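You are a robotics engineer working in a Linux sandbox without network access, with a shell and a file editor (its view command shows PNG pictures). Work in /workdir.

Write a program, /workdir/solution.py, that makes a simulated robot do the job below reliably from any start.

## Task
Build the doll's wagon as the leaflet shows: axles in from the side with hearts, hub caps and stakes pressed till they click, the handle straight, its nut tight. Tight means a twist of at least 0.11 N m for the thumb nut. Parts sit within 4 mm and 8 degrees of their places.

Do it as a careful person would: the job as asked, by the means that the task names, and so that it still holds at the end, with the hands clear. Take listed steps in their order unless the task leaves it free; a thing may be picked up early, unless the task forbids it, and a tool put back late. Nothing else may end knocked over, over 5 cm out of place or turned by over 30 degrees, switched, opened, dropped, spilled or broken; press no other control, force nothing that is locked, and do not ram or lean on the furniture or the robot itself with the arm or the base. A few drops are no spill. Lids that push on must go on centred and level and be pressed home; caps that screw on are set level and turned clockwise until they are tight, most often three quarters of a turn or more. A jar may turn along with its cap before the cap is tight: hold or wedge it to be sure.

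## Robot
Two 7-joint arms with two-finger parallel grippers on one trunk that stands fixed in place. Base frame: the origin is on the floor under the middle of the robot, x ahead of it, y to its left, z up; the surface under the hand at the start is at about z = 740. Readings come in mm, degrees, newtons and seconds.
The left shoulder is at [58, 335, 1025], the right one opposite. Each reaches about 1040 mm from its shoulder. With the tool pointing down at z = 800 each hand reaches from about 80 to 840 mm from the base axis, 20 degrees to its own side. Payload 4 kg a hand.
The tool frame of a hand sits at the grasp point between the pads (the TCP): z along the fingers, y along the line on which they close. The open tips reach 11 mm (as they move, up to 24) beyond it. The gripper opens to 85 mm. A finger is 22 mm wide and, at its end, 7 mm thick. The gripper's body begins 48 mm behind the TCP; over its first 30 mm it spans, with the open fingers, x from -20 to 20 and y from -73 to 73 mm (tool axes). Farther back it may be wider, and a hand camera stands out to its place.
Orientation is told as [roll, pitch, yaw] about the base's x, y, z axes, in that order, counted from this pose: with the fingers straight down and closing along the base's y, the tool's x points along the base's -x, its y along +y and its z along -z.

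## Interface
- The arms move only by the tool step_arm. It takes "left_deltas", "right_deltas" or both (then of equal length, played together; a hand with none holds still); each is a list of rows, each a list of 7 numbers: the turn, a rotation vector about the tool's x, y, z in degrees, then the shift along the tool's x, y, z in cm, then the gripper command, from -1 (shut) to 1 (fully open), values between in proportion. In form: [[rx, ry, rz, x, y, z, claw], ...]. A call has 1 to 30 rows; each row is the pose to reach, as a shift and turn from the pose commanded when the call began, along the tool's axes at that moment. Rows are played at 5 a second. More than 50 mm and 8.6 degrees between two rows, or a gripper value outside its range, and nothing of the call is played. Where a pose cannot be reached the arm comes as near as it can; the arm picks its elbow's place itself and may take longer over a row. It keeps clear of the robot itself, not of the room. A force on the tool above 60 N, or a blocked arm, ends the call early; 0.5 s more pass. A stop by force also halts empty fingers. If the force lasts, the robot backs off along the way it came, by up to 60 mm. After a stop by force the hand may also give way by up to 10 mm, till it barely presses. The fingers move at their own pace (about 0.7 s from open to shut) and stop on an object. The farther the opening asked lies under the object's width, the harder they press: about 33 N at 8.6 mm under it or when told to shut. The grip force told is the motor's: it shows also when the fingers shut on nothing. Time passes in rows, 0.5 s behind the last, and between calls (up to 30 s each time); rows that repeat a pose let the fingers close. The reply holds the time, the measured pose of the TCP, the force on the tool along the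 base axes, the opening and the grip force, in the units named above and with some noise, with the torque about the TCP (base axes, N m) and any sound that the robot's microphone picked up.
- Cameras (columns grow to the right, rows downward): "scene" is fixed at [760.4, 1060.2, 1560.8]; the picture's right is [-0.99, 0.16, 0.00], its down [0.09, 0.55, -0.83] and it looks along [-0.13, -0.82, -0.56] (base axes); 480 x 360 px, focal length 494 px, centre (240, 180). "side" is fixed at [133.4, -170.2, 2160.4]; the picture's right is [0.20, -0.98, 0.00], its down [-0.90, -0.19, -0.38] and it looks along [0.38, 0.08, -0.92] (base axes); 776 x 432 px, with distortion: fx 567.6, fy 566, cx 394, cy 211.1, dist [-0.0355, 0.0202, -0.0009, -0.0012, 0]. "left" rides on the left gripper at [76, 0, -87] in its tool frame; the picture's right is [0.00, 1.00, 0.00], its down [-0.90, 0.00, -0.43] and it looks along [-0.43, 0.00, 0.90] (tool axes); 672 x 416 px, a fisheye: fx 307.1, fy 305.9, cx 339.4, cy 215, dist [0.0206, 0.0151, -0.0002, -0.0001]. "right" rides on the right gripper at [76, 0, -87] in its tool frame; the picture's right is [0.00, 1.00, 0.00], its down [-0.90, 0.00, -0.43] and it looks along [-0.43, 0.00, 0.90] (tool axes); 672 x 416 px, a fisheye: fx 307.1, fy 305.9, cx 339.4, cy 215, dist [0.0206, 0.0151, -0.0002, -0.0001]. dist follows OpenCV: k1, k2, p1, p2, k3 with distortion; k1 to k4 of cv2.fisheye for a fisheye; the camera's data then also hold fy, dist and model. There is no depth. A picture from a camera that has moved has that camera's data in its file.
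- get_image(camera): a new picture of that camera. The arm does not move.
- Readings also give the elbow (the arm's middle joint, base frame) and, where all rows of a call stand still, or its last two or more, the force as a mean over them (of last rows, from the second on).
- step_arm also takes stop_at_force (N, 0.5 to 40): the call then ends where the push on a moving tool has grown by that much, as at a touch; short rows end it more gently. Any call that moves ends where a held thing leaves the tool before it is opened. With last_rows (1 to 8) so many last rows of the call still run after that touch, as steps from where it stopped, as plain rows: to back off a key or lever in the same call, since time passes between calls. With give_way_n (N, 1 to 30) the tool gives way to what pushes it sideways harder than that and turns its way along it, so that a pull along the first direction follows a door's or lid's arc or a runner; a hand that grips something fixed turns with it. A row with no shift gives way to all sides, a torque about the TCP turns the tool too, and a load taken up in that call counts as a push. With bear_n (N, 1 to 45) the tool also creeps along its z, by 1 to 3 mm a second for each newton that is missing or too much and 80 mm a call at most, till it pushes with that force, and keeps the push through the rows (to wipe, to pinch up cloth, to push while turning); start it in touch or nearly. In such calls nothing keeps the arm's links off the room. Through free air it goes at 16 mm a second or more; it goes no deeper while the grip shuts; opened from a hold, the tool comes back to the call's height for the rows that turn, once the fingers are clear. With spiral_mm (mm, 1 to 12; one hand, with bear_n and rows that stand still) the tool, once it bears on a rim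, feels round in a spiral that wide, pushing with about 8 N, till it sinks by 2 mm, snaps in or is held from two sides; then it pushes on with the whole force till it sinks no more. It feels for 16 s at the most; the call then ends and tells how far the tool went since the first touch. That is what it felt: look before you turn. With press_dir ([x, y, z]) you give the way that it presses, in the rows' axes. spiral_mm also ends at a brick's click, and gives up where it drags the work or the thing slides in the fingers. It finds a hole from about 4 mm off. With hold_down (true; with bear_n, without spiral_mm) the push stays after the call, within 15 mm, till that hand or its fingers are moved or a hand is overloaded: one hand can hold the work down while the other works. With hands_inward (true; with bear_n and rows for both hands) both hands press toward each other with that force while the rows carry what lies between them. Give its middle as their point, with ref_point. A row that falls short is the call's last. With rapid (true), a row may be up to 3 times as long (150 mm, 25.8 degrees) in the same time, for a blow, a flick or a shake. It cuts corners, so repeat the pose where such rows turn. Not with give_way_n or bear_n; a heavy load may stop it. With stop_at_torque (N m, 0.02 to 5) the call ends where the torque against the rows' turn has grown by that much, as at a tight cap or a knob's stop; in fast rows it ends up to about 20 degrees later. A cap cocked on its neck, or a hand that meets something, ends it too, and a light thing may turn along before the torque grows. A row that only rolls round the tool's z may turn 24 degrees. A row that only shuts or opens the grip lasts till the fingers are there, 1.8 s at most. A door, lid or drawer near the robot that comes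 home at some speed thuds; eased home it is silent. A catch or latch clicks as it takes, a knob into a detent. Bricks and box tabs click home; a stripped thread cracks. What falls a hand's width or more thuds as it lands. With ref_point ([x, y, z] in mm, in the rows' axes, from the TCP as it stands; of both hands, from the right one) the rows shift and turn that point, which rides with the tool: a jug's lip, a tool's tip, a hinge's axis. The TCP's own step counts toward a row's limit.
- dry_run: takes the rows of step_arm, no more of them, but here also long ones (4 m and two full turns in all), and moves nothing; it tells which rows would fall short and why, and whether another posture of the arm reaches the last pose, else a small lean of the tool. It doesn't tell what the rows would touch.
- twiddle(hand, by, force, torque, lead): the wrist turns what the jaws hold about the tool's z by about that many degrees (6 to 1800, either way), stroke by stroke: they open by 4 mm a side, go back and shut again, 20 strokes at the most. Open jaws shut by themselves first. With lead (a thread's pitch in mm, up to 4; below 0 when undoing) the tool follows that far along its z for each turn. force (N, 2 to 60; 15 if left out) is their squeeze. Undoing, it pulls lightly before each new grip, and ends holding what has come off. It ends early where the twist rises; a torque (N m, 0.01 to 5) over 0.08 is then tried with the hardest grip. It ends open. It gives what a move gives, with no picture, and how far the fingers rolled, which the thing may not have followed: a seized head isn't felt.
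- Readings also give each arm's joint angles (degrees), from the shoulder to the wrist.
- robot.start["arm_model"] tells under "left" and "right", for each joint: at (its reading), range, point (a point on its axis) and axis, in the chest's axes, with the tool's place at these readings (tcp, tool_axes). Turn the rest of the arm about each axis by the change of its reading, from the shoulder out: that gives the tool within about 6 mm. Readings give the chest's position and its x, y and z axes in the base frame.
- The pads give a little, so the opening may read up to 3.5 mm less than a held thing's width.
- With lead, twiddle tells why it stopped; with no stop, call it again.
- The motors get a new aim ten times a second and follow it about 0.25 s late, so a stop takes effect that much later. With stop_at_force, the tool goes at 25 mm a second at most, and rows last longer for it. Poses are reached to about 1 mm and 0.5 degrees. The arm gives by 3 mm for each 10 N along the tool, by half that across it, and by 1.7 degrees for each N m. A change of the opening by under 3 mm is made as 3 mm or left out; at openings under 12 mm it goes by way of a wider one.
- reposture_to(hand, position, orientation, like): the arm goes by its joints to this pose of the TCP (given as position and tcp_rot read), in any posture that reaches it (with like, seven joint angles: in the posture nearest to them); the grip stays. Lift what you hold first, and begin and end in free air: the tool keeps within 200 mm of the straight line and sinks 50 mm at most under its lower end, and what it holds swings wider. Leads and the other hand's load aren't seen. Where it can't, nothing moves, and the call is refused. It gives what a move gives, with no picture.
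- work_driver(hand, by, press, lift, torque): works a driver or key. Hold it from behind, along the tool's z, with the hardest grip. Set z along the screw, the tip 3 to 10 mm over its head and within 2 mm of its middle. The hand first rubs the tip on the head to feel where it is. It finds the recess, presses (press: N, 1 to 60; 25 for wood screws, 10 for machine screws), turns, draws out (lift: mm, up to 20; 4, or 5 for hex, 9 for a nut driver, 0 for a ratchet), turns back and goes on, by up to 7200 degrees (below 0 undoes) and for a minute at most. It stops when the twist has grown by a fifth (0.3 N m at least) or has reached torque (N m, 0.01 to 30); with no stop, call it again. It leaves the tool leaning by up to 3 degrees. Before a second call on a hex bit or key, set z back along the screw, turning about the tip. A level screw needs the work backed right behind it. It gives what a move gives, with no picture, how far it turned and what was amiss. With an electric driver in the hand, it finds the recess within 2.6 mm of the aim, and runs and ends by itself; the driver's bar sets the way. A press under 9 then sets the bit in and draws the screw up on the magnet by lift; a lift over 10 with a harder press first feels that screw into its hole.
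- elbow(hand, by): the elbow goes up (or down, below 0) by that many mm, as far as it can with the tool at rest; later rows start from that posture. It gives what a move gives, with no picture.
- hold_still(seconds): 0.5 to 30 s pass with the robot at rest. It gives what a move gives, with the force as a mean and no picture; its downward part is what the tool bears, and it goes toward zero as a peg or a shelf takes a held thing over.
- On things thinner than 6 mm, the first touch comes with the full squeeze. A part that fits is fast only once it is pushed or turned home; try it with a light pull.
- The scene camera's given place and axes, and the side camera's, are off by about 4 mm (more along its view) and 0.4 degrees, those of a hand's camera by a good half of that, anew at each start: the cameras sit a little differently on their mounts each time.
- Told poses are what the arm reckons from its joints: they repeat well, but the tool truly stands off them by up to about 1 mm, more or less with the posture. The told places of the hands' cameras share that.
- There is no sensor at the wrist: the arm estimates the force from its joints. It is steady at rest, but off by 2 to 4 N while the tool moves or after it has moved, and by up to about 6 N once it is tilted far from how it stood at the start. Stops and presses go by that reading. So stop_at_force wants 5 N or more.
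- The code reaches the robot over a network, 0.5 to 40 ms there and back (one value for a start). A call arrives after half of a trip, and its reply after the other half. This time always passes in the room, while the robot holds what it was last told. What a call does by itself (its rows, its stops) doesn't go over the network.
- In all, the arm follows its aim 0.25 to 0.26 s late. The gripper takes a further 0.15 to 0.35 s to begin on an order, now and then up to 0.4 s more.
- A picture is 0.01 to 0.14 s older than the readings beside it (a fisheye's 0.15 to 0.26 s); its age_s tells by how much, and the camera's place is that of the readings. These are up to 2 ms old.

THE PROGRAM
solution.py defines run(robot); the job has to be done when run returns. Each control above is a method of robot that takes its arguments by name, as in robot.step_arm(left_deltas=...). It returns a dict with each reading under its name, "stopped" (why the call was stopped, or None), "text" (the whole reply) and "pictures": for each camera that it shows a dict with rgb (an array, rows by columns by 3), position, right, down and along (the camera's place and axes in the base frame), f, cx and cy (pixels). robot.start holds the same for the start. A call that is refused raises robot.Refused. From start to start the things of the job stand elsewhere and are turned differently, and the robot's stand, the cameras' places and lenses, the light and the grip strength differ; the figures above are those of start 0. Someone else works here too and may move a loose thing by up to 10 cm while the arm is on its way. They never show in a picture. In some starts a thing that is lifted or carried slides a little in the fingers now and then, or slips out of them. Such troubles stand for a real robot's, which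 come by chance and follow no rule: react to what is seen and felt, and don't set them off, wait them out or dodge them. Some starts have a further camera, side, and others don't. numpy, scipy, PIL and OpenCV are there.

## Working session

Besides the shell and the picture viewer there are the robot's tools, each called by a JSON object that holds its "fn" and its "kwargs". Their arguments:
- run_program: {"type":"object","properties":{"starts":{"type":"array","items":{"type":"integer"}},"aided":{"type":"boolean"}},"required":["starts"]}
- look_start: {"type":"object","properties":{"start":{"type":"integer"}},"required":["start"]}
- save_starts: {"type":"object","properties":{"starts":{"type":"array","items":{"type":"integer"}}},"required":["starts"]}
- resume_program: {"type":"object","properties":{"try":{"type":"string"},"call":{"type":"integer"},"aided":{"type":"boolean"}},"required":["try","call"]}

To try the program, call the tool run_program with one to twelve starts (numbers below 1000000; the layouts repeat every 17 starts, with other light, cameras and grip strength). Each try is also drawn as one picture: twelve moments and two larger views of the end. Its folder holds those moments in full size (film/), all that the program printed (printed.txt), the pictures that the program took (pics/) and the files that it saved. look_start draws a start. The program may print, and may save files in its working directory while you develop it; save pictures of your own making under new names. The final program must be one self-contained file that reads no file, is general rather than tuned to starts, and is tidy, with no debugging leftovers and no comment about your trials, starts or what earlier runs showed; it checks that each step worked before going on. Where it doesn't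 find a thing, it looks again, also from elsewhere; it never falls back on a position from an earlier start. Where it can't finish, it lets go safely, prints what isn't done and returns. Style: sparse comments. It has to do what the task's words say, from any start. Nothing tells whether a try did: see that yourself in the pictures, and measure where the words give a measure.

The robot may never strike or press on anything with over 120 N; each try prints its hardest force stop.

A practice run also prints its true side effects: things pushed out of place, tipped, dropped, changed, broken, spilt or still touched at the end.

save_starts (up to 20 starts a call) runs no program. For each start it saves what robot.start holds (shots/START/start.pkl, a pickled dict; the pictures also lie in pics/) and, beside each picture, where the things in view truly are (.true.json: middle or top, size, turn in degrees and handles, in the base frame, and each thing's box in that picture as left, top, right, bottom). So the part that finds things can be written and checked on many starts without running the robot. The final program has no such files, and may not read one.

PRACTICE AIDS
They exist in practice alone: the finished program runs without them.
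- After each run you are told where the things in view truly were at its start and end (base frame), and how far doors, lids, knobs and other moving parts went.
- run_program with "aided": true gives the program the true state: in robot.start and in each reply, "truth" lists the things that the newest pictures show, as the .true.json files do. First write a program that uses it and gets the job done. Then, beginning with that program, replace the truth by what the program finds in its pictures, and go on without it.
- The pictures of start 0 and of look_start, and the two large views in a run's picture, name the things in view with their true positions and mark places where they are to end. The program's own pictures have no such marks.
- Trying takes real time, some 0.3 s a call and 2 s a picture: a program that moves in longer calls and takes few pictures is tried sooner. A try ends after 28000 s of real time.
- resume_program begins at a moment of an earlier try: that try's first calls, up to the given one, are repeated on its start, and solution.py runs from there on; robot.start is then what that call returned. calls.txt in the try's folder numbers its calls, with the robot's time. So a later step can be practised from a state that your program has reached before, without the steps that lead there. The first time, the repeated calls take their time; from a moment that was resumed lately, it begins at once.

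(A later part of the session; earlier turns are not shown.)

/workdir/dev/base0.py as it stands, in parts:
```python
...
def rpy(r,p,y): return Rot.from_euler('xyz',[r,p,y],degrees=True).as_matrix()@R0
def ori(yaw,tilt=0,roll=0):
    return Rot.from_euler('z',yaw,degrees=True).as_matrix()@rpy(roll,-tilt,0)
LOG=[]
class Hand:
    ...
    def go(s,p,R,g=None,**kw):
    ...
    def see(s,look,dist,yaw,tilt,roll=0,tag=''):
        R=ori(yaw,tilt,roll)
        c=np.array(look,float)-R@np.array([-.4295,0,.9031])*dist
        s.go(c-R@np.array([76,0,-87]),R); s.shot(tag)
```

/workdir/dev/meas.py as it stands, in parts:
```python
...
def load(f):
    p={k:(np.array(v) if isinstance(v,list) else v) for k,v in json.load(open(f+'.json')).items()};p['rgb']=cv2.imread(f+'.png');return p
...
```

View /workdir/v/a.png

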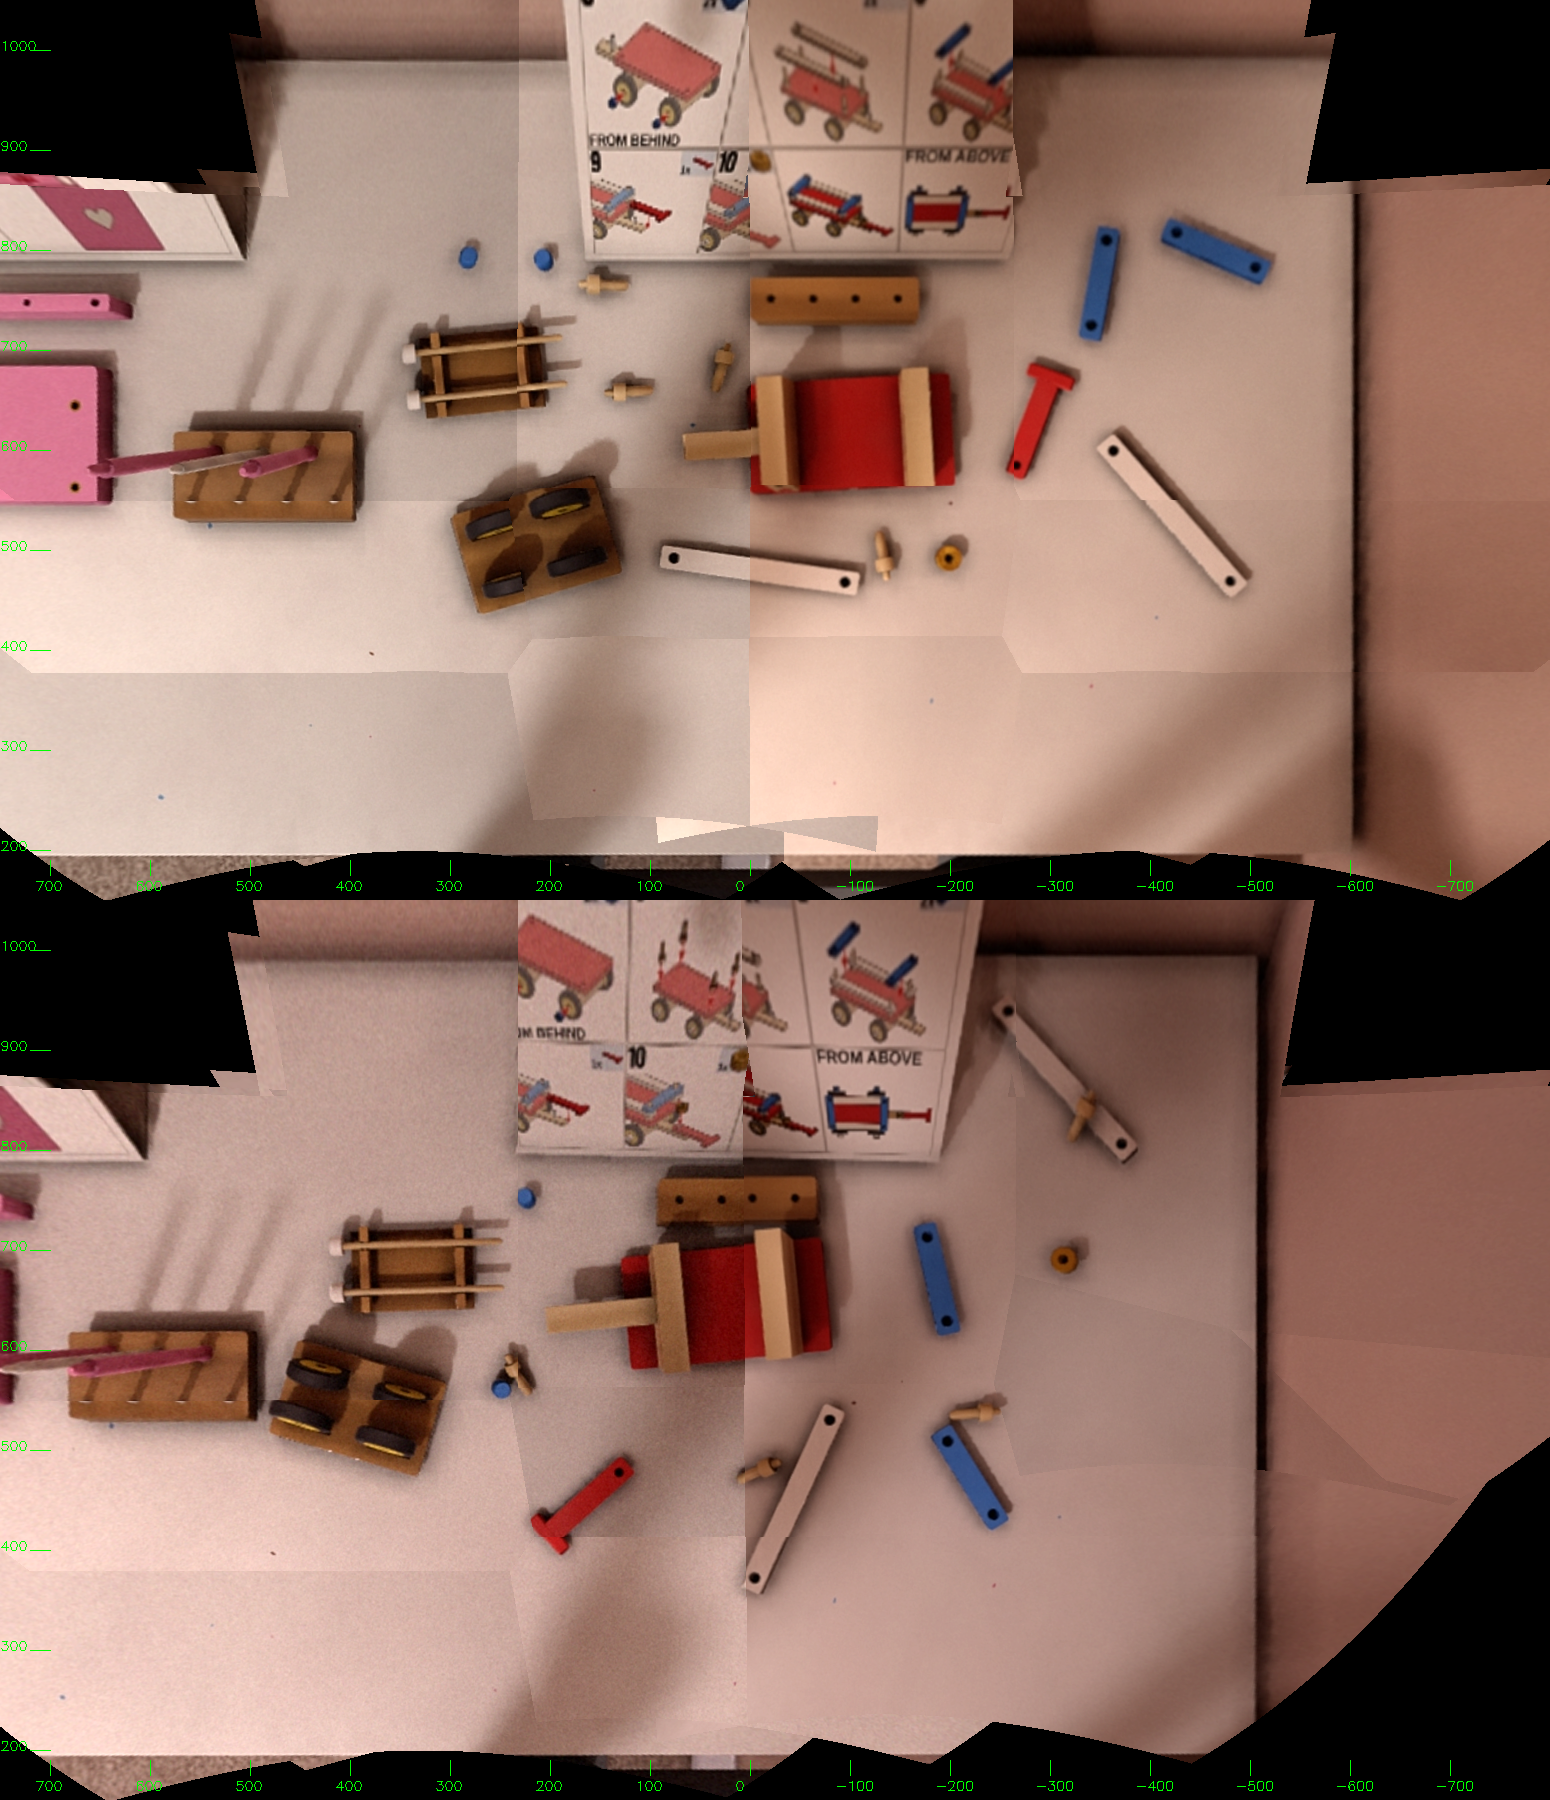

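```bash
cd /workdir; cat > /tmp/a.py <<'E'
import pickle,numpy as np
from scipy.spatial.transform import Rotation as Rot
np.set_printoptions(precision=2,suppress=True)
d=pickle.load(open('/workdir/shots/0/start.pkl','rb'))
for n,a in d['arm_model'].items():
    P=np.array(a['point']);Z=np.array(a['axis']);p=np.array(a['tcp']);R=np.array(a['tool_axes']).T
    for i in range(6,-1,-1):
        r=Rot.from_rotvec(Z[i]/np.linalg.norm(Z[i])*np.radians(-a['at'][i])).as_matrix();c=P[i].copy()
        p=c+r@(p-c);R=r@R;P[i+1:]=c+(P[i+1:]-c)@r.T;Z[i+1:]=Z[i+1:]@r.T
    print(n,np.hstack([P,Z]),p,R)
E
python3 /tmp/a.py
cat dev/base0.py > solution.py; cat >> solution.py <<'E'
F=open('log.txt','w')
def short(o,h):
    t=[l for l in o['text'].split('\n') if not l.startswith(('left' if h=='right' else 'right','chest'))]
    print(' | '.join(t),[k for k in o if not k.startswith(('left','right','chest'))],file=F,flush=True)
def run(robot):
    sys.stdout=open('moves.txt','w')
    L=Hand(robot,'left');R=Hand(robot,'right')
    o=robot.reposture_to(hand='left',position=[400,330,1000],orientation=[0,0,90]);short(o,'left')
    o=robot.reposture_to(hand='right',position=[400,-200,900],orientation=[0,0,-90],like=[0,20,0,110,0,50,80]);short(o,'right')
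    o=robot.reposture_to(hand='right',position=[400,-200,900],orientation=[0,0,-90],like=[-30,20,-50,110,20,50,80]);short(o,'right')
    for like in ([0,20,0,110,170,-50,-100],[0,20,0,110,0,50,80]):
        try: o=robot.reposture_to(hand='right',position=[400,-200,900],orientation=[0,0,-90],like=like);short(o,'right')
        except robot.Refused as e: print(e,file=F)
    for yaw,like in ((90,[0,20,0,110,0,50,-100]),(-90,[0,20,0,110,0,50,80])):
        try: o=robot.reposture_to(hand='right',position=[380,-200,900],orientation=[0,0,yaw],like=like);short(o,'right')
        except robot.Refused as e: print(e,file=F)
    R.p=np.array([380,-200,900.]);R.R=ori(-90)
    def sync(o): R.p=np.array(o['right_position']);R.R=rpy(*o['right_tcp_rot'])
    for g,tilt,roll in ((1,0,0),(0.3,0,0),(-.5,0,0),(-1,0,0),(-1,25,0),(-1,-25,0),(-1,45,0),(-1,0,25)):
        R.go([380,-200,790],ori(-90,tilt,roll),g);o=robot.hold_still(seconds=1);f0=o['right_mean force'][2]
        o=R.go([380,-200,740],ori(-90,tilt,roll),stop_at_force=5);sync(o)
        if g==1: short(o,'right')
        pts=[]
        for k in range(5):
            o=robot.hold_still(seconds=.6);pts.append((o['right_position'][2],round(o['right_mean force'][2]-f0,1)))
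            R.go(R.p+[0,0,.8],R.R)
        print(g,tilt,roll,o['right_grip_width'],pts,file=F)
    R.go([380,-200,770],ori(-90))
    o=robot.step_arm(right_deltas=[[0,0,0,0,0,0,-1]]*10,bear_n=15);short(o,'right')
    o=robot.hold_still(seconds=1);short(o,'right')
    o=robot.step_arm(right_deltas=[[0,0,0,0,0,-2,-1]]*3);short(o,'right')
    o=robot.step_arm(right_deltas=[[0,0,0,0,0,1.6,-1]]*3);short(o,'right')
    o=robot.step_arm(right_deltas=[[0,0,0,0,0,0,-1]]*10,bear_n=15,spiral_mm=3);short(o,'right')
    o=robot.step_arm(right_deltas=[[0,0,0,0,0,-2,-1]]*3);short(o,'right');sync(o)
    o=robot.dry_run(right_deltas=[[0,0,0,0,0,-90,-1]]);print(o,file=F)
    R.go([400,-200,880],ori(-30),1)
    for look in ([493,-160,748],):
        for yaw,tilt in((-30,-20),(-90,-20),(-90,20),(-180,-10),(-30,20)): R.see(look,190 if tilt<0 else 215,yaw,tilt,tag='stake')
    R.go([560,-260,900],ori(-30))
    for yaw,tilt in((-30,-20),(-90,-20),(-90,20)): R.see([627,-285,748],200,yaw,tilt,tag='handle')
    for yaw,tilt in((-30,-5),(-90,-15),(-90,20)): R.see([764,-351,748],200,yaw,tilt,tag='short')
    R.go([450,-300,1000],ori(-60))
    L.p=np.array([400,330,1000.]);L.R=ori(90)
    for yaw,tilt in((20,-20),(20,20),(90,-10),(20,40)): L.see([490,200,774],230,yaw,tilt,tag='wheel')
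    L.go([560,220,950],ori(20))
    for yaw,tilt in((20,-15),(20,20),(90,-15),(90,15)): L.see([680,250,761],220,yaw,tilt,tag='axle')
    for yaw,tilt in((20,25),(20,5),(90,-10),(90,15)): L.see([789,240,746],210,yaw,tilt,tag='cap')
    pickle.dump(LOG,open('log.pkl','wb'))
E
```

```text
left [[  60.    330.   -128.4     0.      0.     -1.  ]
 [  60.04  335.38    0.      0.      1.      0.  ]
 [  59.96  341.75  210.39   -0.     -0.      1.  ]
 [  60.    335.37  420.7     0.      1.      0.  ]
 [  59.92  328.97  629.06   -0.      0.      1.  ]
 [  59.93  328.8   735.02    0.      1.     -0.  ]
 [  59.87  328.65  902.52   -0.      0.      1.  ]] [  59.86  328.63 1044.52] [[-1. -0. -0.]
 [ 0. -1.  0.]
 [-0.  0.  1.]]
right [[  60.   -330.   -128.4     0.      0.      1.  ]
 [  59.97 -335.41    0.      0.      1.      0.  ]
 [  60.   -341.75  210.35   -0.      0.     -1.  ]
 [  60.   -335.4   420.82    0.      1.      0.  ]
 [  60.07 -328.99  629.2    -0.     -0.     -1.  ]
 [  60.07 -328.84  735.16    0.      1.     -0.  ]
 [  60.08 -328.6   902.66   -0.     -0.     -1.  ]] [  60.11 -328.6  1044.66] [[-1. -0.  0.]
 [ 0. -1.  0.]
 [ 0.  0.  1.]]
```

{"fn": "run_program", "kwargs": {"starts": [0], "aided": true}}

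```text
start 0: the program ran to its end; ended at 300 s after 192 calls; force stops 0; side effects: none; picture: runs/004_start0/film.png
truly, at the start (base frame, mm): doll wagon body middle [614.0, -65.0, 768.0], turned 93.0 degrees; wagon axle middle [657.0, 260.0, 761.0], turned -174.0 degrees; wagon wheel middle [468.0, 244.0, 774.0], turned -74.0 degrees; wagon wheel middle [491.0, 168.0, 774.0], turned -74.0 degrees; wagon axle middle [701.0, 264.0, 761.0], turned -174.0 degrees; wagon wheel middle [522.0, 260.0, 774.0], turned -74.0 degrees; wagon wheel middle [544.0, 183.0, 774.0], turned -74.0 degrees; long side rail middle [481.0, -10.0, 745.0], turned 82.0 degrees; short end rail middle [764.0, -351.0, 745.0], turned 170.0 degrees; long side rail middle [535.0, -422.0, 745.0], turned 41.0 degrees; short end rail middle [796.0, -465.0, 745.0], turned 66.0 degrees; wagon handle middle [627.0, -285.0, 744.0], turned -21.0 degrees; hub cap middle [792.0, 281.0, 746.0], turned -40.0 degrees; hub cap middle [789.0, 204.0, 746.0], turned 96.0 degrees; corner stake middle [659.0, 120.0, 748.0], turned -23.0 degrees; corner stake middle [495.0, -133.0, 748.0], turned -82.0 degrees
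truly, at the end (base frame, mm): doll wagon body middle [614.0, -65.0, 768.0], turned 93.0 degrees; wagon axle middle [657.0, 260.0, 761.0], turned -174.0 degrees; wagon wheel middle [468.0, 244.0, 774.0], turned -74.0 degrees; wagon wheel middle [491.0, 168.0, 774.0], turned -74.0 degrees; wagon axle middle [701.0, 264.0, 761.0], turned -174.0 degrees; wagon wheel middle [522.0, 260.0, 774.0], turned -74.0 degrees; wagon wheel middle [544.0, 183.0, 774.0], turned -74.0 degrees; long side rail middle [481.0, -10.0, 745.0], turned 82.0 degrees; short end rail middle [764.0, -351.0, 745.0], turned 170.0 degrees; long side rail middle [535.0, -422.0, 745.0], turned 41.0 degrees; short end rail middle [796.0, -465.0, 745.0], turned 66.0 degrees; wagon handle middle [627.0, -285.0, 744.0], turned -21.0 degrees; hub cap middle [792.0, 281.0, 746.0], turned -40.0 degrees; hub cap middle [789.0, 204.0, 746.0], turned 96.0 degrees; corner stake middle [659.0, 120.0, 748.0], turned -23.0 degrees; corner stake middle [495.0, -133.0, 748.0], turned -82.0 degrees
```

```bash
cd /workdir; sed 's/right_//g;s/left_//g' runs/004_start0/log.txt | cut -c1-620
```

```text
time: 3.9 | position: [399.8, 329.8, 1000.1] | tcp_rot: [0.1, -0.1, 90.2] | ft_force: [-0.9, 1.2, 1.1] | ft_torque: [-0.17, -0.39, -0.19] | grip_width: 85.2 | finger_force: 0.0 | joint angles: [17.3, 7.4, 19.8, 107.9, -2.7, 65.3, 93.3] | elbow: [115.3, 319.0, 1441.9] ['stopped', 'text', 'time', 'truth', 'pictures']
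time: 8.5 | position: [399.9, -199.9, 899.8] | tcp_rot: [0.0, -0.1, -90.0] | ft_force: [1.1, 0.0, -0.5] | ft_torque: [-0.02, 0.13, -0.01] | grip_width: 85.2 | finger_force: 0.0 | joint angles: [12.4, 19.1, -10.8, 114.1, 4.9, 47.1, 64.1] | elbow: [195.1, -306.1, 1423.0] ['stopped', 'text', 'time', 'truth', 'pictures']
time: 10.4 | position: [400.1, -200.1, 899.6] | tcp_rot: [-0.2, 0.0, -90.0] | ft_force: [0.1, 0.7, -1.6] | ft_torque: [-0.17, 0.18, -0.05] | grip_width: 85.2 | finger_force: 0.1 | joint angles: [-6.5, 23.0, -35.8, 113.3, 17.5, 49.2, 51.2] | elbow: [218.9, -355.1, 1414.0] ['stopped', 'text', 'time', 'truth', 'pictures']
time: 19.6 | position: [400.0, -200.1, 899.9] | tcp_rot: [0.0, 0.1, -90.3] | ft_force: [-0.5, 1.4, 0.4] | ft_torque: [-0.35, 0.03, 0.1] | grip_width: 85.2 | finger_force: 0.0 | joint angles: [31.6, 18.5, 13.9, 114.9, 173.9, -47.2, -104.5] | elbow: [178.0, -264.0, 1423.0] ['stopped', 'text', 'time', 'truth', 'pictures']
time: 31.8 | position: [399.9, -200.3, 900.3] | tcp_rot: [0.2, -0.1, -89.7] | ft_force: [-1.2, -1.4, -0.1] | ft_torque: [0.25, -0.07, -0.06] | grip_width: 85.2 | finger_force: 0.0 | joint angles: [12.0, 19.0, -11.2, 114.2, 5.2, 47.1, 64.2] | elbow: [194.0, -307.1, 1422.9] ['stopped', 'text', 'time', 'truth', 'pictures']
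time: 41.4 | position: [380.0, -200.3, 899.9] | tcp_rot: [-0.1, 0.0, 90.2] | ft_force: [0.3, -0.4, 0.0] | ft_torque: [-0.03, 0.04, 0.26] | grip_width: 85.2 | finger_force: 0.1 | joint angles: [17.9, 16.6, -5.0, 117.5, 2.1, 45.8, -113.9] | elbow: [176.0, -297.9, 1428.0] ['stopped', 'text', 'time', 'truth', 'pictures']
time: 51.0 | position: [379.5, -200.3, 899.7] | tcp_rot: [0.0, 0.0, -90.1] | ft_force: [0.6, -0.9, -1.1] | ft_torque: [-0.01, 0.24, 0.11] | grip_width: 85.2 | finger_force: 0.1 | joint angles: [13.4, 17.0, -10.6, 117.4, 4.3, 45.9, 63.4] | elbow: [179.9, -307.0, 1428.0] ['stopped', 'text', 'time', 'truth', 'pictures']
time: 56.5 | position: [380.1, -199.2, 750.7] | tcp_rot: [0.0, 0.0, -90.1] | ft_force: [0.9, 0.4, 1.6] | ft_torque: [-0.06, 0.34, 0.04] | grip_width: 85.2 | finger_force: 0.0 | joint angles: [18.1, 37.3, -5.3, 125.8, 10.9, 17.3, 57.1] | elbow: [302.9, -256.0, 1359.9] | right joints allow a turn about the tool's z of: [310.0, -180.0] | stopped in row 2 (right hand): the force on the tool changed by as much as was asked; the commanded pose now lies on the row's line, as far along as the tool got ['stopped', 'text', 'time', 'stopped in row 2 (right hand)', 'truth', 'pictures']
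1 0 0 85.2 [(750.8, 0.8), (750.8, 0.6), (751.7, -1.0), (752.9, -0.6), (753.8, -0.5)]
0.3 0 0 55.3 [(759.9, 1.1), (760.9, -0.2), (760.9, -0.2), (761.8, -0.2), (762.8, -0.7)]
-0.5 0 0 21.2 [(763.9, 2.6), (765.1, 2.1), (765.2, 2.1), (765.9, 0.8), (767.0, 0.7)]
-1 0 0 0.0 [(763.6, 3.4), (765.0, 2.4), (765.0, 2.4), (765.8, 1.1), (766.9, 0.8)]
-1 25 0 0.0 [(766.2, 3.4), (767.4, 2.2), (767.4, 2.2), (768.3, 1.0), (769.0, 0.2)]
-1 -25 0 0.0 [(766.3, 0.7), (767.2, 0.1), (767.2, 0.1), (768.3, -0.4), (769.2, -1.5)]
-1 45 0 0.0 [(764.7, 1.9), (765.7, 0.7), (765.7, 0.7), (766.6, 0.9), (767.6, 0.8)]
-1 0 25 0.0 [(763.3, 2.0), (763.3, 1.5), (764.2, 0.3), (765.5, 0.0), (766.5, 0.6)]
time: 187.5 | position: [380.4, -200.9, 763.9] | tcp_rot: [0.1, -0.1, -90.1] | ft_force: [-2.8, -1.9, 14.3] | mean force: [-2.47, -1.67, 13.37] | ft_torque: [0.17, -0.01, 0.1] | grip_width: 0.0 | finger_force: 24.0 | joint angles: [-23.8, 84.1, -92.3, 124.1, 83.8, 88.6, -10.4] | elbow: [437.1, -509.9, 1075.0] | right joints allow a turn about the tool's z of: [170.0, -180.0] ['stopped', 'text', 'time', 'truth', 'pictures']
time: 189.0 | position: [380.4, -200.9, 763.9] | tcp_rot: [0.1, -0.1, -90.1] | ft_force: [-2.9, -1.6, 14.5] | mean force: [-2.84, -1.66, 14.28] | ft_torque: [0.13, 0.0, 0.1] | grip_width: 0.0 | finger_force: 24.2 | joint angles: [-23.8, 84.1, -92.3, 124.1, 83.8, 88.6, -10.4] | elbow: [437.1, -509.9, 1075.0] ['stopped', 'text', 'time', 'truth', 'pictures']
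time: 190.1 | position: [379.5, -200.5, 778.1] | tcp_rot: [0.0, -0.2, -90.1] | ft_force: [-0.3, 0.5, -1.7] | mean force: [-0.55, 0.42, -1.34] | ft_torque: [-0.27, 0.02, 0.13] | grip_width: 0.0 | finger_force: 24.3 | joint angles: [-23.8, 82.1, -93.6, 123.7, 81.4, 88.8, -10.2] | elbow: [436.0, -509.1, 1089.2] | right joints allow a turn about the tool's z of: [170.0, -180.0] ['stopped', 'text', 'time', 'truth', 'pictures']
time: 191.2 | position: [380.2, -200.5, 763.9] | tcp_rot: [0.0, -0.1, -90.1] | ft_force: [0.6, -0.9, 4.2] | mean force: [0.8, -1.02, 3.83] | ft_torque: [-0.08, 0.23, 0.12] | grip_width: 0.0 | finger_force: 23.9 | joint angles: [-23.7, 84.0, -92.3, 124.0, 83.7, 88.7, -10.5] | elbow: [438.0, -508.9, 1075.0] | right joints allow a turn about the tool's z of: [170.0, -180.0] ['stopped', 'text', 'time', 'truth', 'pictures']
time: 208.1 | position: [381.2, -197.2, 763.8] | tcp_rot: [-0.4, 0.1, -90.7] | ft_force: [-7.3, -0.3, 8.3] | mean force: [0.05, -1.19, 7.87] | ft_torque: [0.17, -0.15, -0.16] | grip_width: 0.0 | finger_force: 24.2 | joint angles: [-23.6, 80.8, -89.1, 123.2, 82.3, 84.1, -9.8] | elbow: [435.0, -506.9, 1097.9] | right joints allow a turn about the tool's z of: [170.0, -180.0] | the right tool went since the first touch: [1.2, 3.4, 0.0] ['stopped', 'text', 'time', 'the right tool went since the first touch', 'truth', 'pictures']
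time: 209.2 | position: [383.9, -198.7, 781.7] | tcp_rot: [-0.2, 0.0, -89.9] | ft_force: [-0.6, 0.6, -2.5] | mean force: [-0.82, 0.35, -2.03] | ft_torque: [0.04, -0.04, -0.07] | grip_width: 0.0 | finger_force: 24.3 | joint angles: [-24.1, 78.6, -90.9, 122.6, 79.7, 84.6, -8.0] | elbow: [430.1, -509.0, 1114.1] | right joints allow a turn about the tool's z of: [310.0, -180.0] ['stopped', 'text', 'time', 'truth', 'pictures']
{'stopped': None, 'text': 'right hand would fall short: row 1 (row 1: joint 6 at its end (1 is at the shoulder); short by 407.0 mm and 0.0 degrees; no clear posture reaches the last pose from here)', 'right hand would fall short': 'row 1 (row 1: joint 6 at its end (1 is at the shoulder); short by 407.0 mm and 0.0 degrees; no clear posture reaches the last pose from here)', 'truth': [{'name': 'doll wagon body', 'centre': [614.0, -65.0, 768.0], 'size': [272.0, 110.0, 56.0], 'yaw': 93.0, 'tilt': 180, 'foot_top_z': [740.0, 796.0]}, {'name': 'wagon axle', 'centre': [657.0, 260.0, 761.0], 'size': [18.0, 18.0, 163.0], '
```

```bash
cd /workdir; ls; ls dev runs runs/004_start0 runs/004_start0/pics | head -150; cat dev/base0.py; cat dev/ba.py; cat dev/meas.py; cat view.py
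```

```text
dev
pics
runs
shots
solution.py
start0
v
view.py
dev:
ba.py
base0.py
cal.pkl
cal2.pkl
fing.py
meas.py

runs:
002_start0
003_start0
003_start15
003_start4
003_start9
004_start0

runs/004_start0:
calls.txt
film
film.png
log.pkl
log.txt
moves.txt
pics
printed.txt
solution.py

runs/004_start0/pics:
000_left.json
000_left.png
000_right.json
000_right.png
000_scene.json
000_scene.png
000_side.json
000_side.png
149_right.json
149_right.png
152_right.json
152_right.png
156_right.json
156_right.png
159_right.json
159_right.png
162_right.json
162_right.png
167_right.json
167_right.png
170_right.json
170_right.png
173_right.json
173_right.png
177_right.json
177_right.png
180_right.json
180_right.png
183_right.json
183_right.png
188_left.json
188_left.png
191_left.json
191_left.png
194_left.json
194_left.png
197_left.json
197_left.png
202_left.json
202_left.png
205_left.json
205_left.png
208_left.json
208_left.png
211_left.json
211_left.png
215_left.json
215_left.png
218_left.json
218_left.png
221_left.json
221_left.png
224_left.json
224_left.png
import numpy as np, cv2, os, sys, time, pickle
from scipy.spatial.transform import Rotation as Rot
R0=np.diag([-1.,1,-1])
def rpy(r,p,y): return Rot.from_euler('xyz',[r,p,y],degrees=True).as_matrix()@R0
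def ori(yaw,tilt=0,roll=0):
    return Rot.from_euler('z',yaw,degrees=True).as_matrix()@rpy(roll,-tilt,0)
LOG=[]
class Hand:
    def __init__(s,robot,n):
        s.r=robot;s.n=n;s.g=1;s.yaw=0
        s.p=np.array(robot.start[n+'_position']);s.R=rpy(*robot.start[n+'_tcp_rot'])
    def go(s,p,R,g=None,**kw):
        if g is not None: s.g=g
        p=np.array(p,float)
        while True:
            d=s.R.T@(p-s.p); w=Rot.from_matrix(s.R.T@R).as_rotvec(degrees=True)
            n=int(max(1,np.ceil(np.linalg.norm(d)/40),np.ceil(np.linalg.norm(w)/8)))
            m=min(n,27)
            rows=[[*(w*k/n),*(d*k/n/10),s.g] for k in range(1,m+1)]
            o=s.r.step_arm(**{s.n+'_deltas':rows+[rows[-1]]*2},**kw)
            s.p=s.p+s.R@d*m/n; s.R=s.R@Rot.from_rotvec(w*m/n,degrees=True).as_matrix()
            if m==n: break
        print(s.n,p.round(),o[s.n+'_position'],o[s.n+'_tcp_rot'],o[s.n+'_joint angles'],o[s.n+'_grip_width'],o['stopped'],o['time'])
        s.o=o
        return o
    def shot(s,tag=''):
        o=s.r.hold_still(seconds=.5)
        pic=s.r.get_image(camera=s.n)['pictures'][s.n]
        LOG.append(dict(hand=s.n,tag=tag,pic=pic,o={k:v for k,v in o.items() if k!='pictures'}))
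    def see(s,look,dist,yaw,tilt,roll=0,tag=''):
        R=ori(yaw,tilt,roll)
        c=np.array(look,float)-R@np.array([-.4295,0,.9031])*dist
        s.go(c-R@np.array([76,0,-87]),R); s.shot(tag)
import numpy as np, cv2, pickle, sys
from scipy.spatial.transform import Rotation as Rot
from scipy.optimize import least_squares
np.set_printoptions(precision=2,suppress=True,linewidth=160)
def axes(p):
    A=np.array([p['right'],p['down'],p['along']]).T
    u,_,v=np.linalg.svd(A);return u@v
def proj_c(p,X):
    r=np.hypot(X[...,0],X[...,1])+1e-9;t=np.arctan2(r,X[...,2]);k=p['dist'];t2=t*t
    d=t*(1+t2*(k[0]+t2*(k[1]+t2*(k[2]+t2*k[3]))))/r
    return np.stack([p['f']*d*X[...,0]+p['cx'],p['fy']*d*X[...,1]+p['cy']],-1)
def rays_c(p,uv):
    x=(uv[...,0]-p['cx'])/p['f'];y=(uv[...,1]-p['cy'])/p['fy'];d=np.hypot(x,y)+1e-9;t=d.copy();k=p['dist']
    for _ in range(8):
        t2=t*t;t=d/(1+t2*(k[0]+t2*(k[1]+t2*(k[2]+t2*k[3]))))
    return np.stack([np.sin(t)*x/d,np.sin(t)*y/d,np.cos(t)],-1)
def pose(p,c):
    A=axes(p);return p['position']+A@c[:3],A@Rot.from_rotvec(c[3:6],degrees=True).as_matrix()
def ortho(p,c,z,x0,y0,nx,ny,s):
    g=np.stack(np.meshgrid(x0+s*np.arange(nx),y0+s*np.arange(ny),indexing='ij'),-1);X=np.dstack([g,np.full(g.shape[:2],z)])
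    o,A=pose(p,c);uv=proj_c(p,(X-o)@A).astype(np.float32)
    return cv2.remap(p['rgb'],uv[...,0],uv[...,1],cv2.INTER_CUBIC),uv
def holes(p):
    # dark round blobs
    g=p['rgb'].astype(np.float32)[...,0]
    bg=cv2.morphologyEx(cv2.GaussianBlur(g,(0,0),.7),cv2.MORPH_CLOSE,cv2.getStructuringElement(cv2.MORPH_ELLIPSE,(19,19)))
    d=(bg-g)/(bg+10);n,lab,st,cen=cv2.connectedComponentsWithStats((d>.35).astype(np.uint8));out=[]
    for i in range(1,n):
        x,y,w,h,a=st[i]
        if a<8 or a>300 or a<.6*w*h or max(w,h)>2.2*min(w,h) or bg[int(cen[i,1]),int(cen[i,0])]<50: continue
        m=cv2.dilate((lab==i).astype(np.uint8),np.ones((3,3)))>0;W=np.clip(d-.1,0,.45)*m
        yy,xx=np.nonzero(m);out.append([(W[m]*xx).sum()/W.sum(),(W[m]*yy).sum()/W.sum()])
    return np.array(out).reshape(-1,2)
def tri(O,D):
    M=np.eye(3)-D[:,:,None]*D[:,None,:];return np.linalg.solve(M.sum(0),np.einsum('nij,nj->i',M,O))
def calib(P,verbose=True):
    H=[holes(p) for p in P];c=np.zeros(6)
    for gate in (7,4,2):
        PO=[pose(p,c) for p in P];D=[rays_c(p,h)@A.T for p,h,(o,A) in zip(P,H,PO)]
        cand=[]
        for i in range(len(P)):
            for j in range(i):
                for a in D[i]:
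                    for b in D[j]:
                        if a@b>.985: continue
                        X=tri(np.array([PO[i][0],PO[j][0]]),np.array([a,b]))
                        if 735<X[2]<800 and np.linalg.norm(np.cross(X-PO[i][0],a))<gate/2: cand.append(X)
        cand=np.array(cand)
        E=np.stack([np.linalg.norm(proj_c(p,(cand-o)@A)[:,None]-h[None],axis=2).min(1) if len(h) else np.full(len(cand),99) for p,h,(o,A) in zip(P,H,PO)],1)
        sc=np.clip(1-(E/gate)**2,0,1).sum(1);tr=[];used=[]
        for k in np.argsort(-sc):
            if sc[k]<4: break
            if any(np.linalg.norm(cand[k]-u)<20 for u in used): continue
            used.append(cand[k]);t=[]
            for i,(p,h,(o,A)) in enumerate(zip(P,H,PO)):
                if E[k,i]<gate: t.append((i,np.linalg.norm(proj_c(p,(cand[k]-o)@A)-h,axis=1).argmin()))
            tr.append(t)
        def res(c,full=False):
            PO=[pose(p,c) for p in P];r=[];Xs=[]
            for t in tr:
                X=tri(np.array([PO[i][0] for i,_ in t]),np.array([PO[i][1]@rays_c(P[i],H[i][k]) for i,k in t]));Xs.append(X)
                for i,k in t: r.append(proj_c(P[i],(X-PO[i][0])@PO[i][1])-H[i][k])
            return (np.array(r),np.array(Xs)) if full else np.ravel(r)
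        s=least_squares(res,c,loss='soft_l1',f_scale=.3);c=s.x
    r,Xs=res(c,True)
    if verbose: print('c',c,'sd',np.sqrt(np.diag(np.linalg.inv(s.jac.T@s.jac)))*.3,'rms',r.std(),len(r));print(Xs[np.argsort(Xs[:,2])].T)
    return c
if __name__=='__main__':
    out={}
    for s in (0,4,9,15):
        L=pickle.load(open(f'/workdir/runs/003_start{s}/log.pkl','rb'))
        for h in ('right','left'):
            if (s,h)==(15,'right'): continue
            print(s,h);out[s,h]=calib([l['pic'] for l in L if l['hand']==h and l['tag'] in('cal','survey')])
    pickle.dump(out,open('/workdir/dev/cal.pkl','wb'))
import sys,json; sys.path.insert(0,'/workdir/dev')
from ba import *
cal=pickle.load(open('/workdir/dev/cal.pkl','rb'))
def load(f):
    p={k:(np.array(v) if isinstance(v,list) else v) for k,v in json.load(open(f+'.json')).items()};p['rgb']=cv2.imread(f+'.png');return p
def plane(p,c,O,U,V,ru,rv,s,step=10):
    u=np.arange(ru[0],ru[1],1/s);v=np.arange(rv[0],rv[1],1/s)
    X=np.array(O)+u[None,:,None]*np.array(U)+v[:,None,None]*np.array(V)
    o,A=pose(p,c);uv=proj_c(p,(X-o)@A).astype(np.float32)
    im=cv2.remap(p['rgb'],uv[...,0],uv[...,1],cv2.INTER_CUBIC)
    im=np.clip(im*1.25,0,255).astype(np.uint8);ov=im.copy()
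    for a in range(int(np.ceil(ru[0]/step))*step,ru[1],step):
        x=int(round((a-ru[0])*s));cv2.line(ov,(x,0),(x,im.shape[0]),(0,255,0),1);cv2.putText(im,str(a),(x+1,10),0,.35,(0,90,0),1)
    for a in range(int(np.ceil(rv[0]/step))*step,rv[1],step):
        y=int(round((a-rv[0])*s));cv2.line(ov,(0,y),(im.shape[1],y),(0,255,0),1);cv2.putText(im,str(a),(1,y-1),0,.35,(0,90,0),1)
    return cv2.addWeighted(im,.7,ov,.3,0)
def sheet(ims,f):
    w=max(i.shape[1] for i in ims);cv2.imwrite(f,np.vstack([cv2.copyMakeBorder(i,0,4,0,w-i.shape[1],0) for i in ims]))
if __name__=='__main__':
    P='/workdir/runs/002_start0/pics/';c=cal[0,'right']
    a=np.radians(93);ex=np.array([np.cos(a),np.sin(a),0]);ey=np.array([np.sin(a),-np.cos(a),0]);ez=np.array([0,0,1.])
    O=np.array([614,-65,740.])-36*ex
    sheet([plane(load(P+'015_right'),c,O-55*ey,ex,-ez,(-110,180),(-65,5),6),plane(load(P+'017_right'),c,O-12*ey,ex,-ez,(-110,180),(-65,5),6),plane(load(P+'017_right'),c,O,ex,-ez,(-110,180),(-45,5),6),plane(load(P+'019_right'),c,O+56*ez,ex,ey,(-110,180),(-65,-20),6)],'/workdir/v/a.png')
import cv2,sys,numpy as np
# view.py out scale cols rot files...
out=sys.argv[1];sc=float(sys.argv[2]);cols=int(sys.argv[3]);rot=int(sys.argv[4])
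ims=[]
for f in sys.argv[5:]:
    crop=None
    if ':' in f: f,c=f.split(':');crop=list(map(int,c.split(',')))
    im=cv2.imread(f)
    if crop: im=im[crop[1]:crop[3],crop[0]:crop[2]]
    im=cv2.resize(im,None,fx=sc,fy=sc,interpolation=cv2.INTER_CUBIC)
    im=np.clip(im*(235/max(60,np.percentile(im,99.5))),0,255).astype(np.uint8)
    if rot: im=im[::-1,::-1].copy()
    cv2.putText(im,f.split('/')[-1][:-4],(4,16),0,.55,(0,255,0),1);ims.append(im)
h=max(i.shape[0] for i in ims);w=max(i.shape[1] for i in ims)
ims=[cv2.copyMakeBorder(i,0,h-i.shape[0],0,w-i.shape[1],0) for i in ims]
while len(ims)%cols: ims.append(np.zeros_like(ims[0]))
cv2.imwrite(out,np.vstack([np.hstack(ims[i:i+cols]) for i in range(0,len(ims),cols)]))
```

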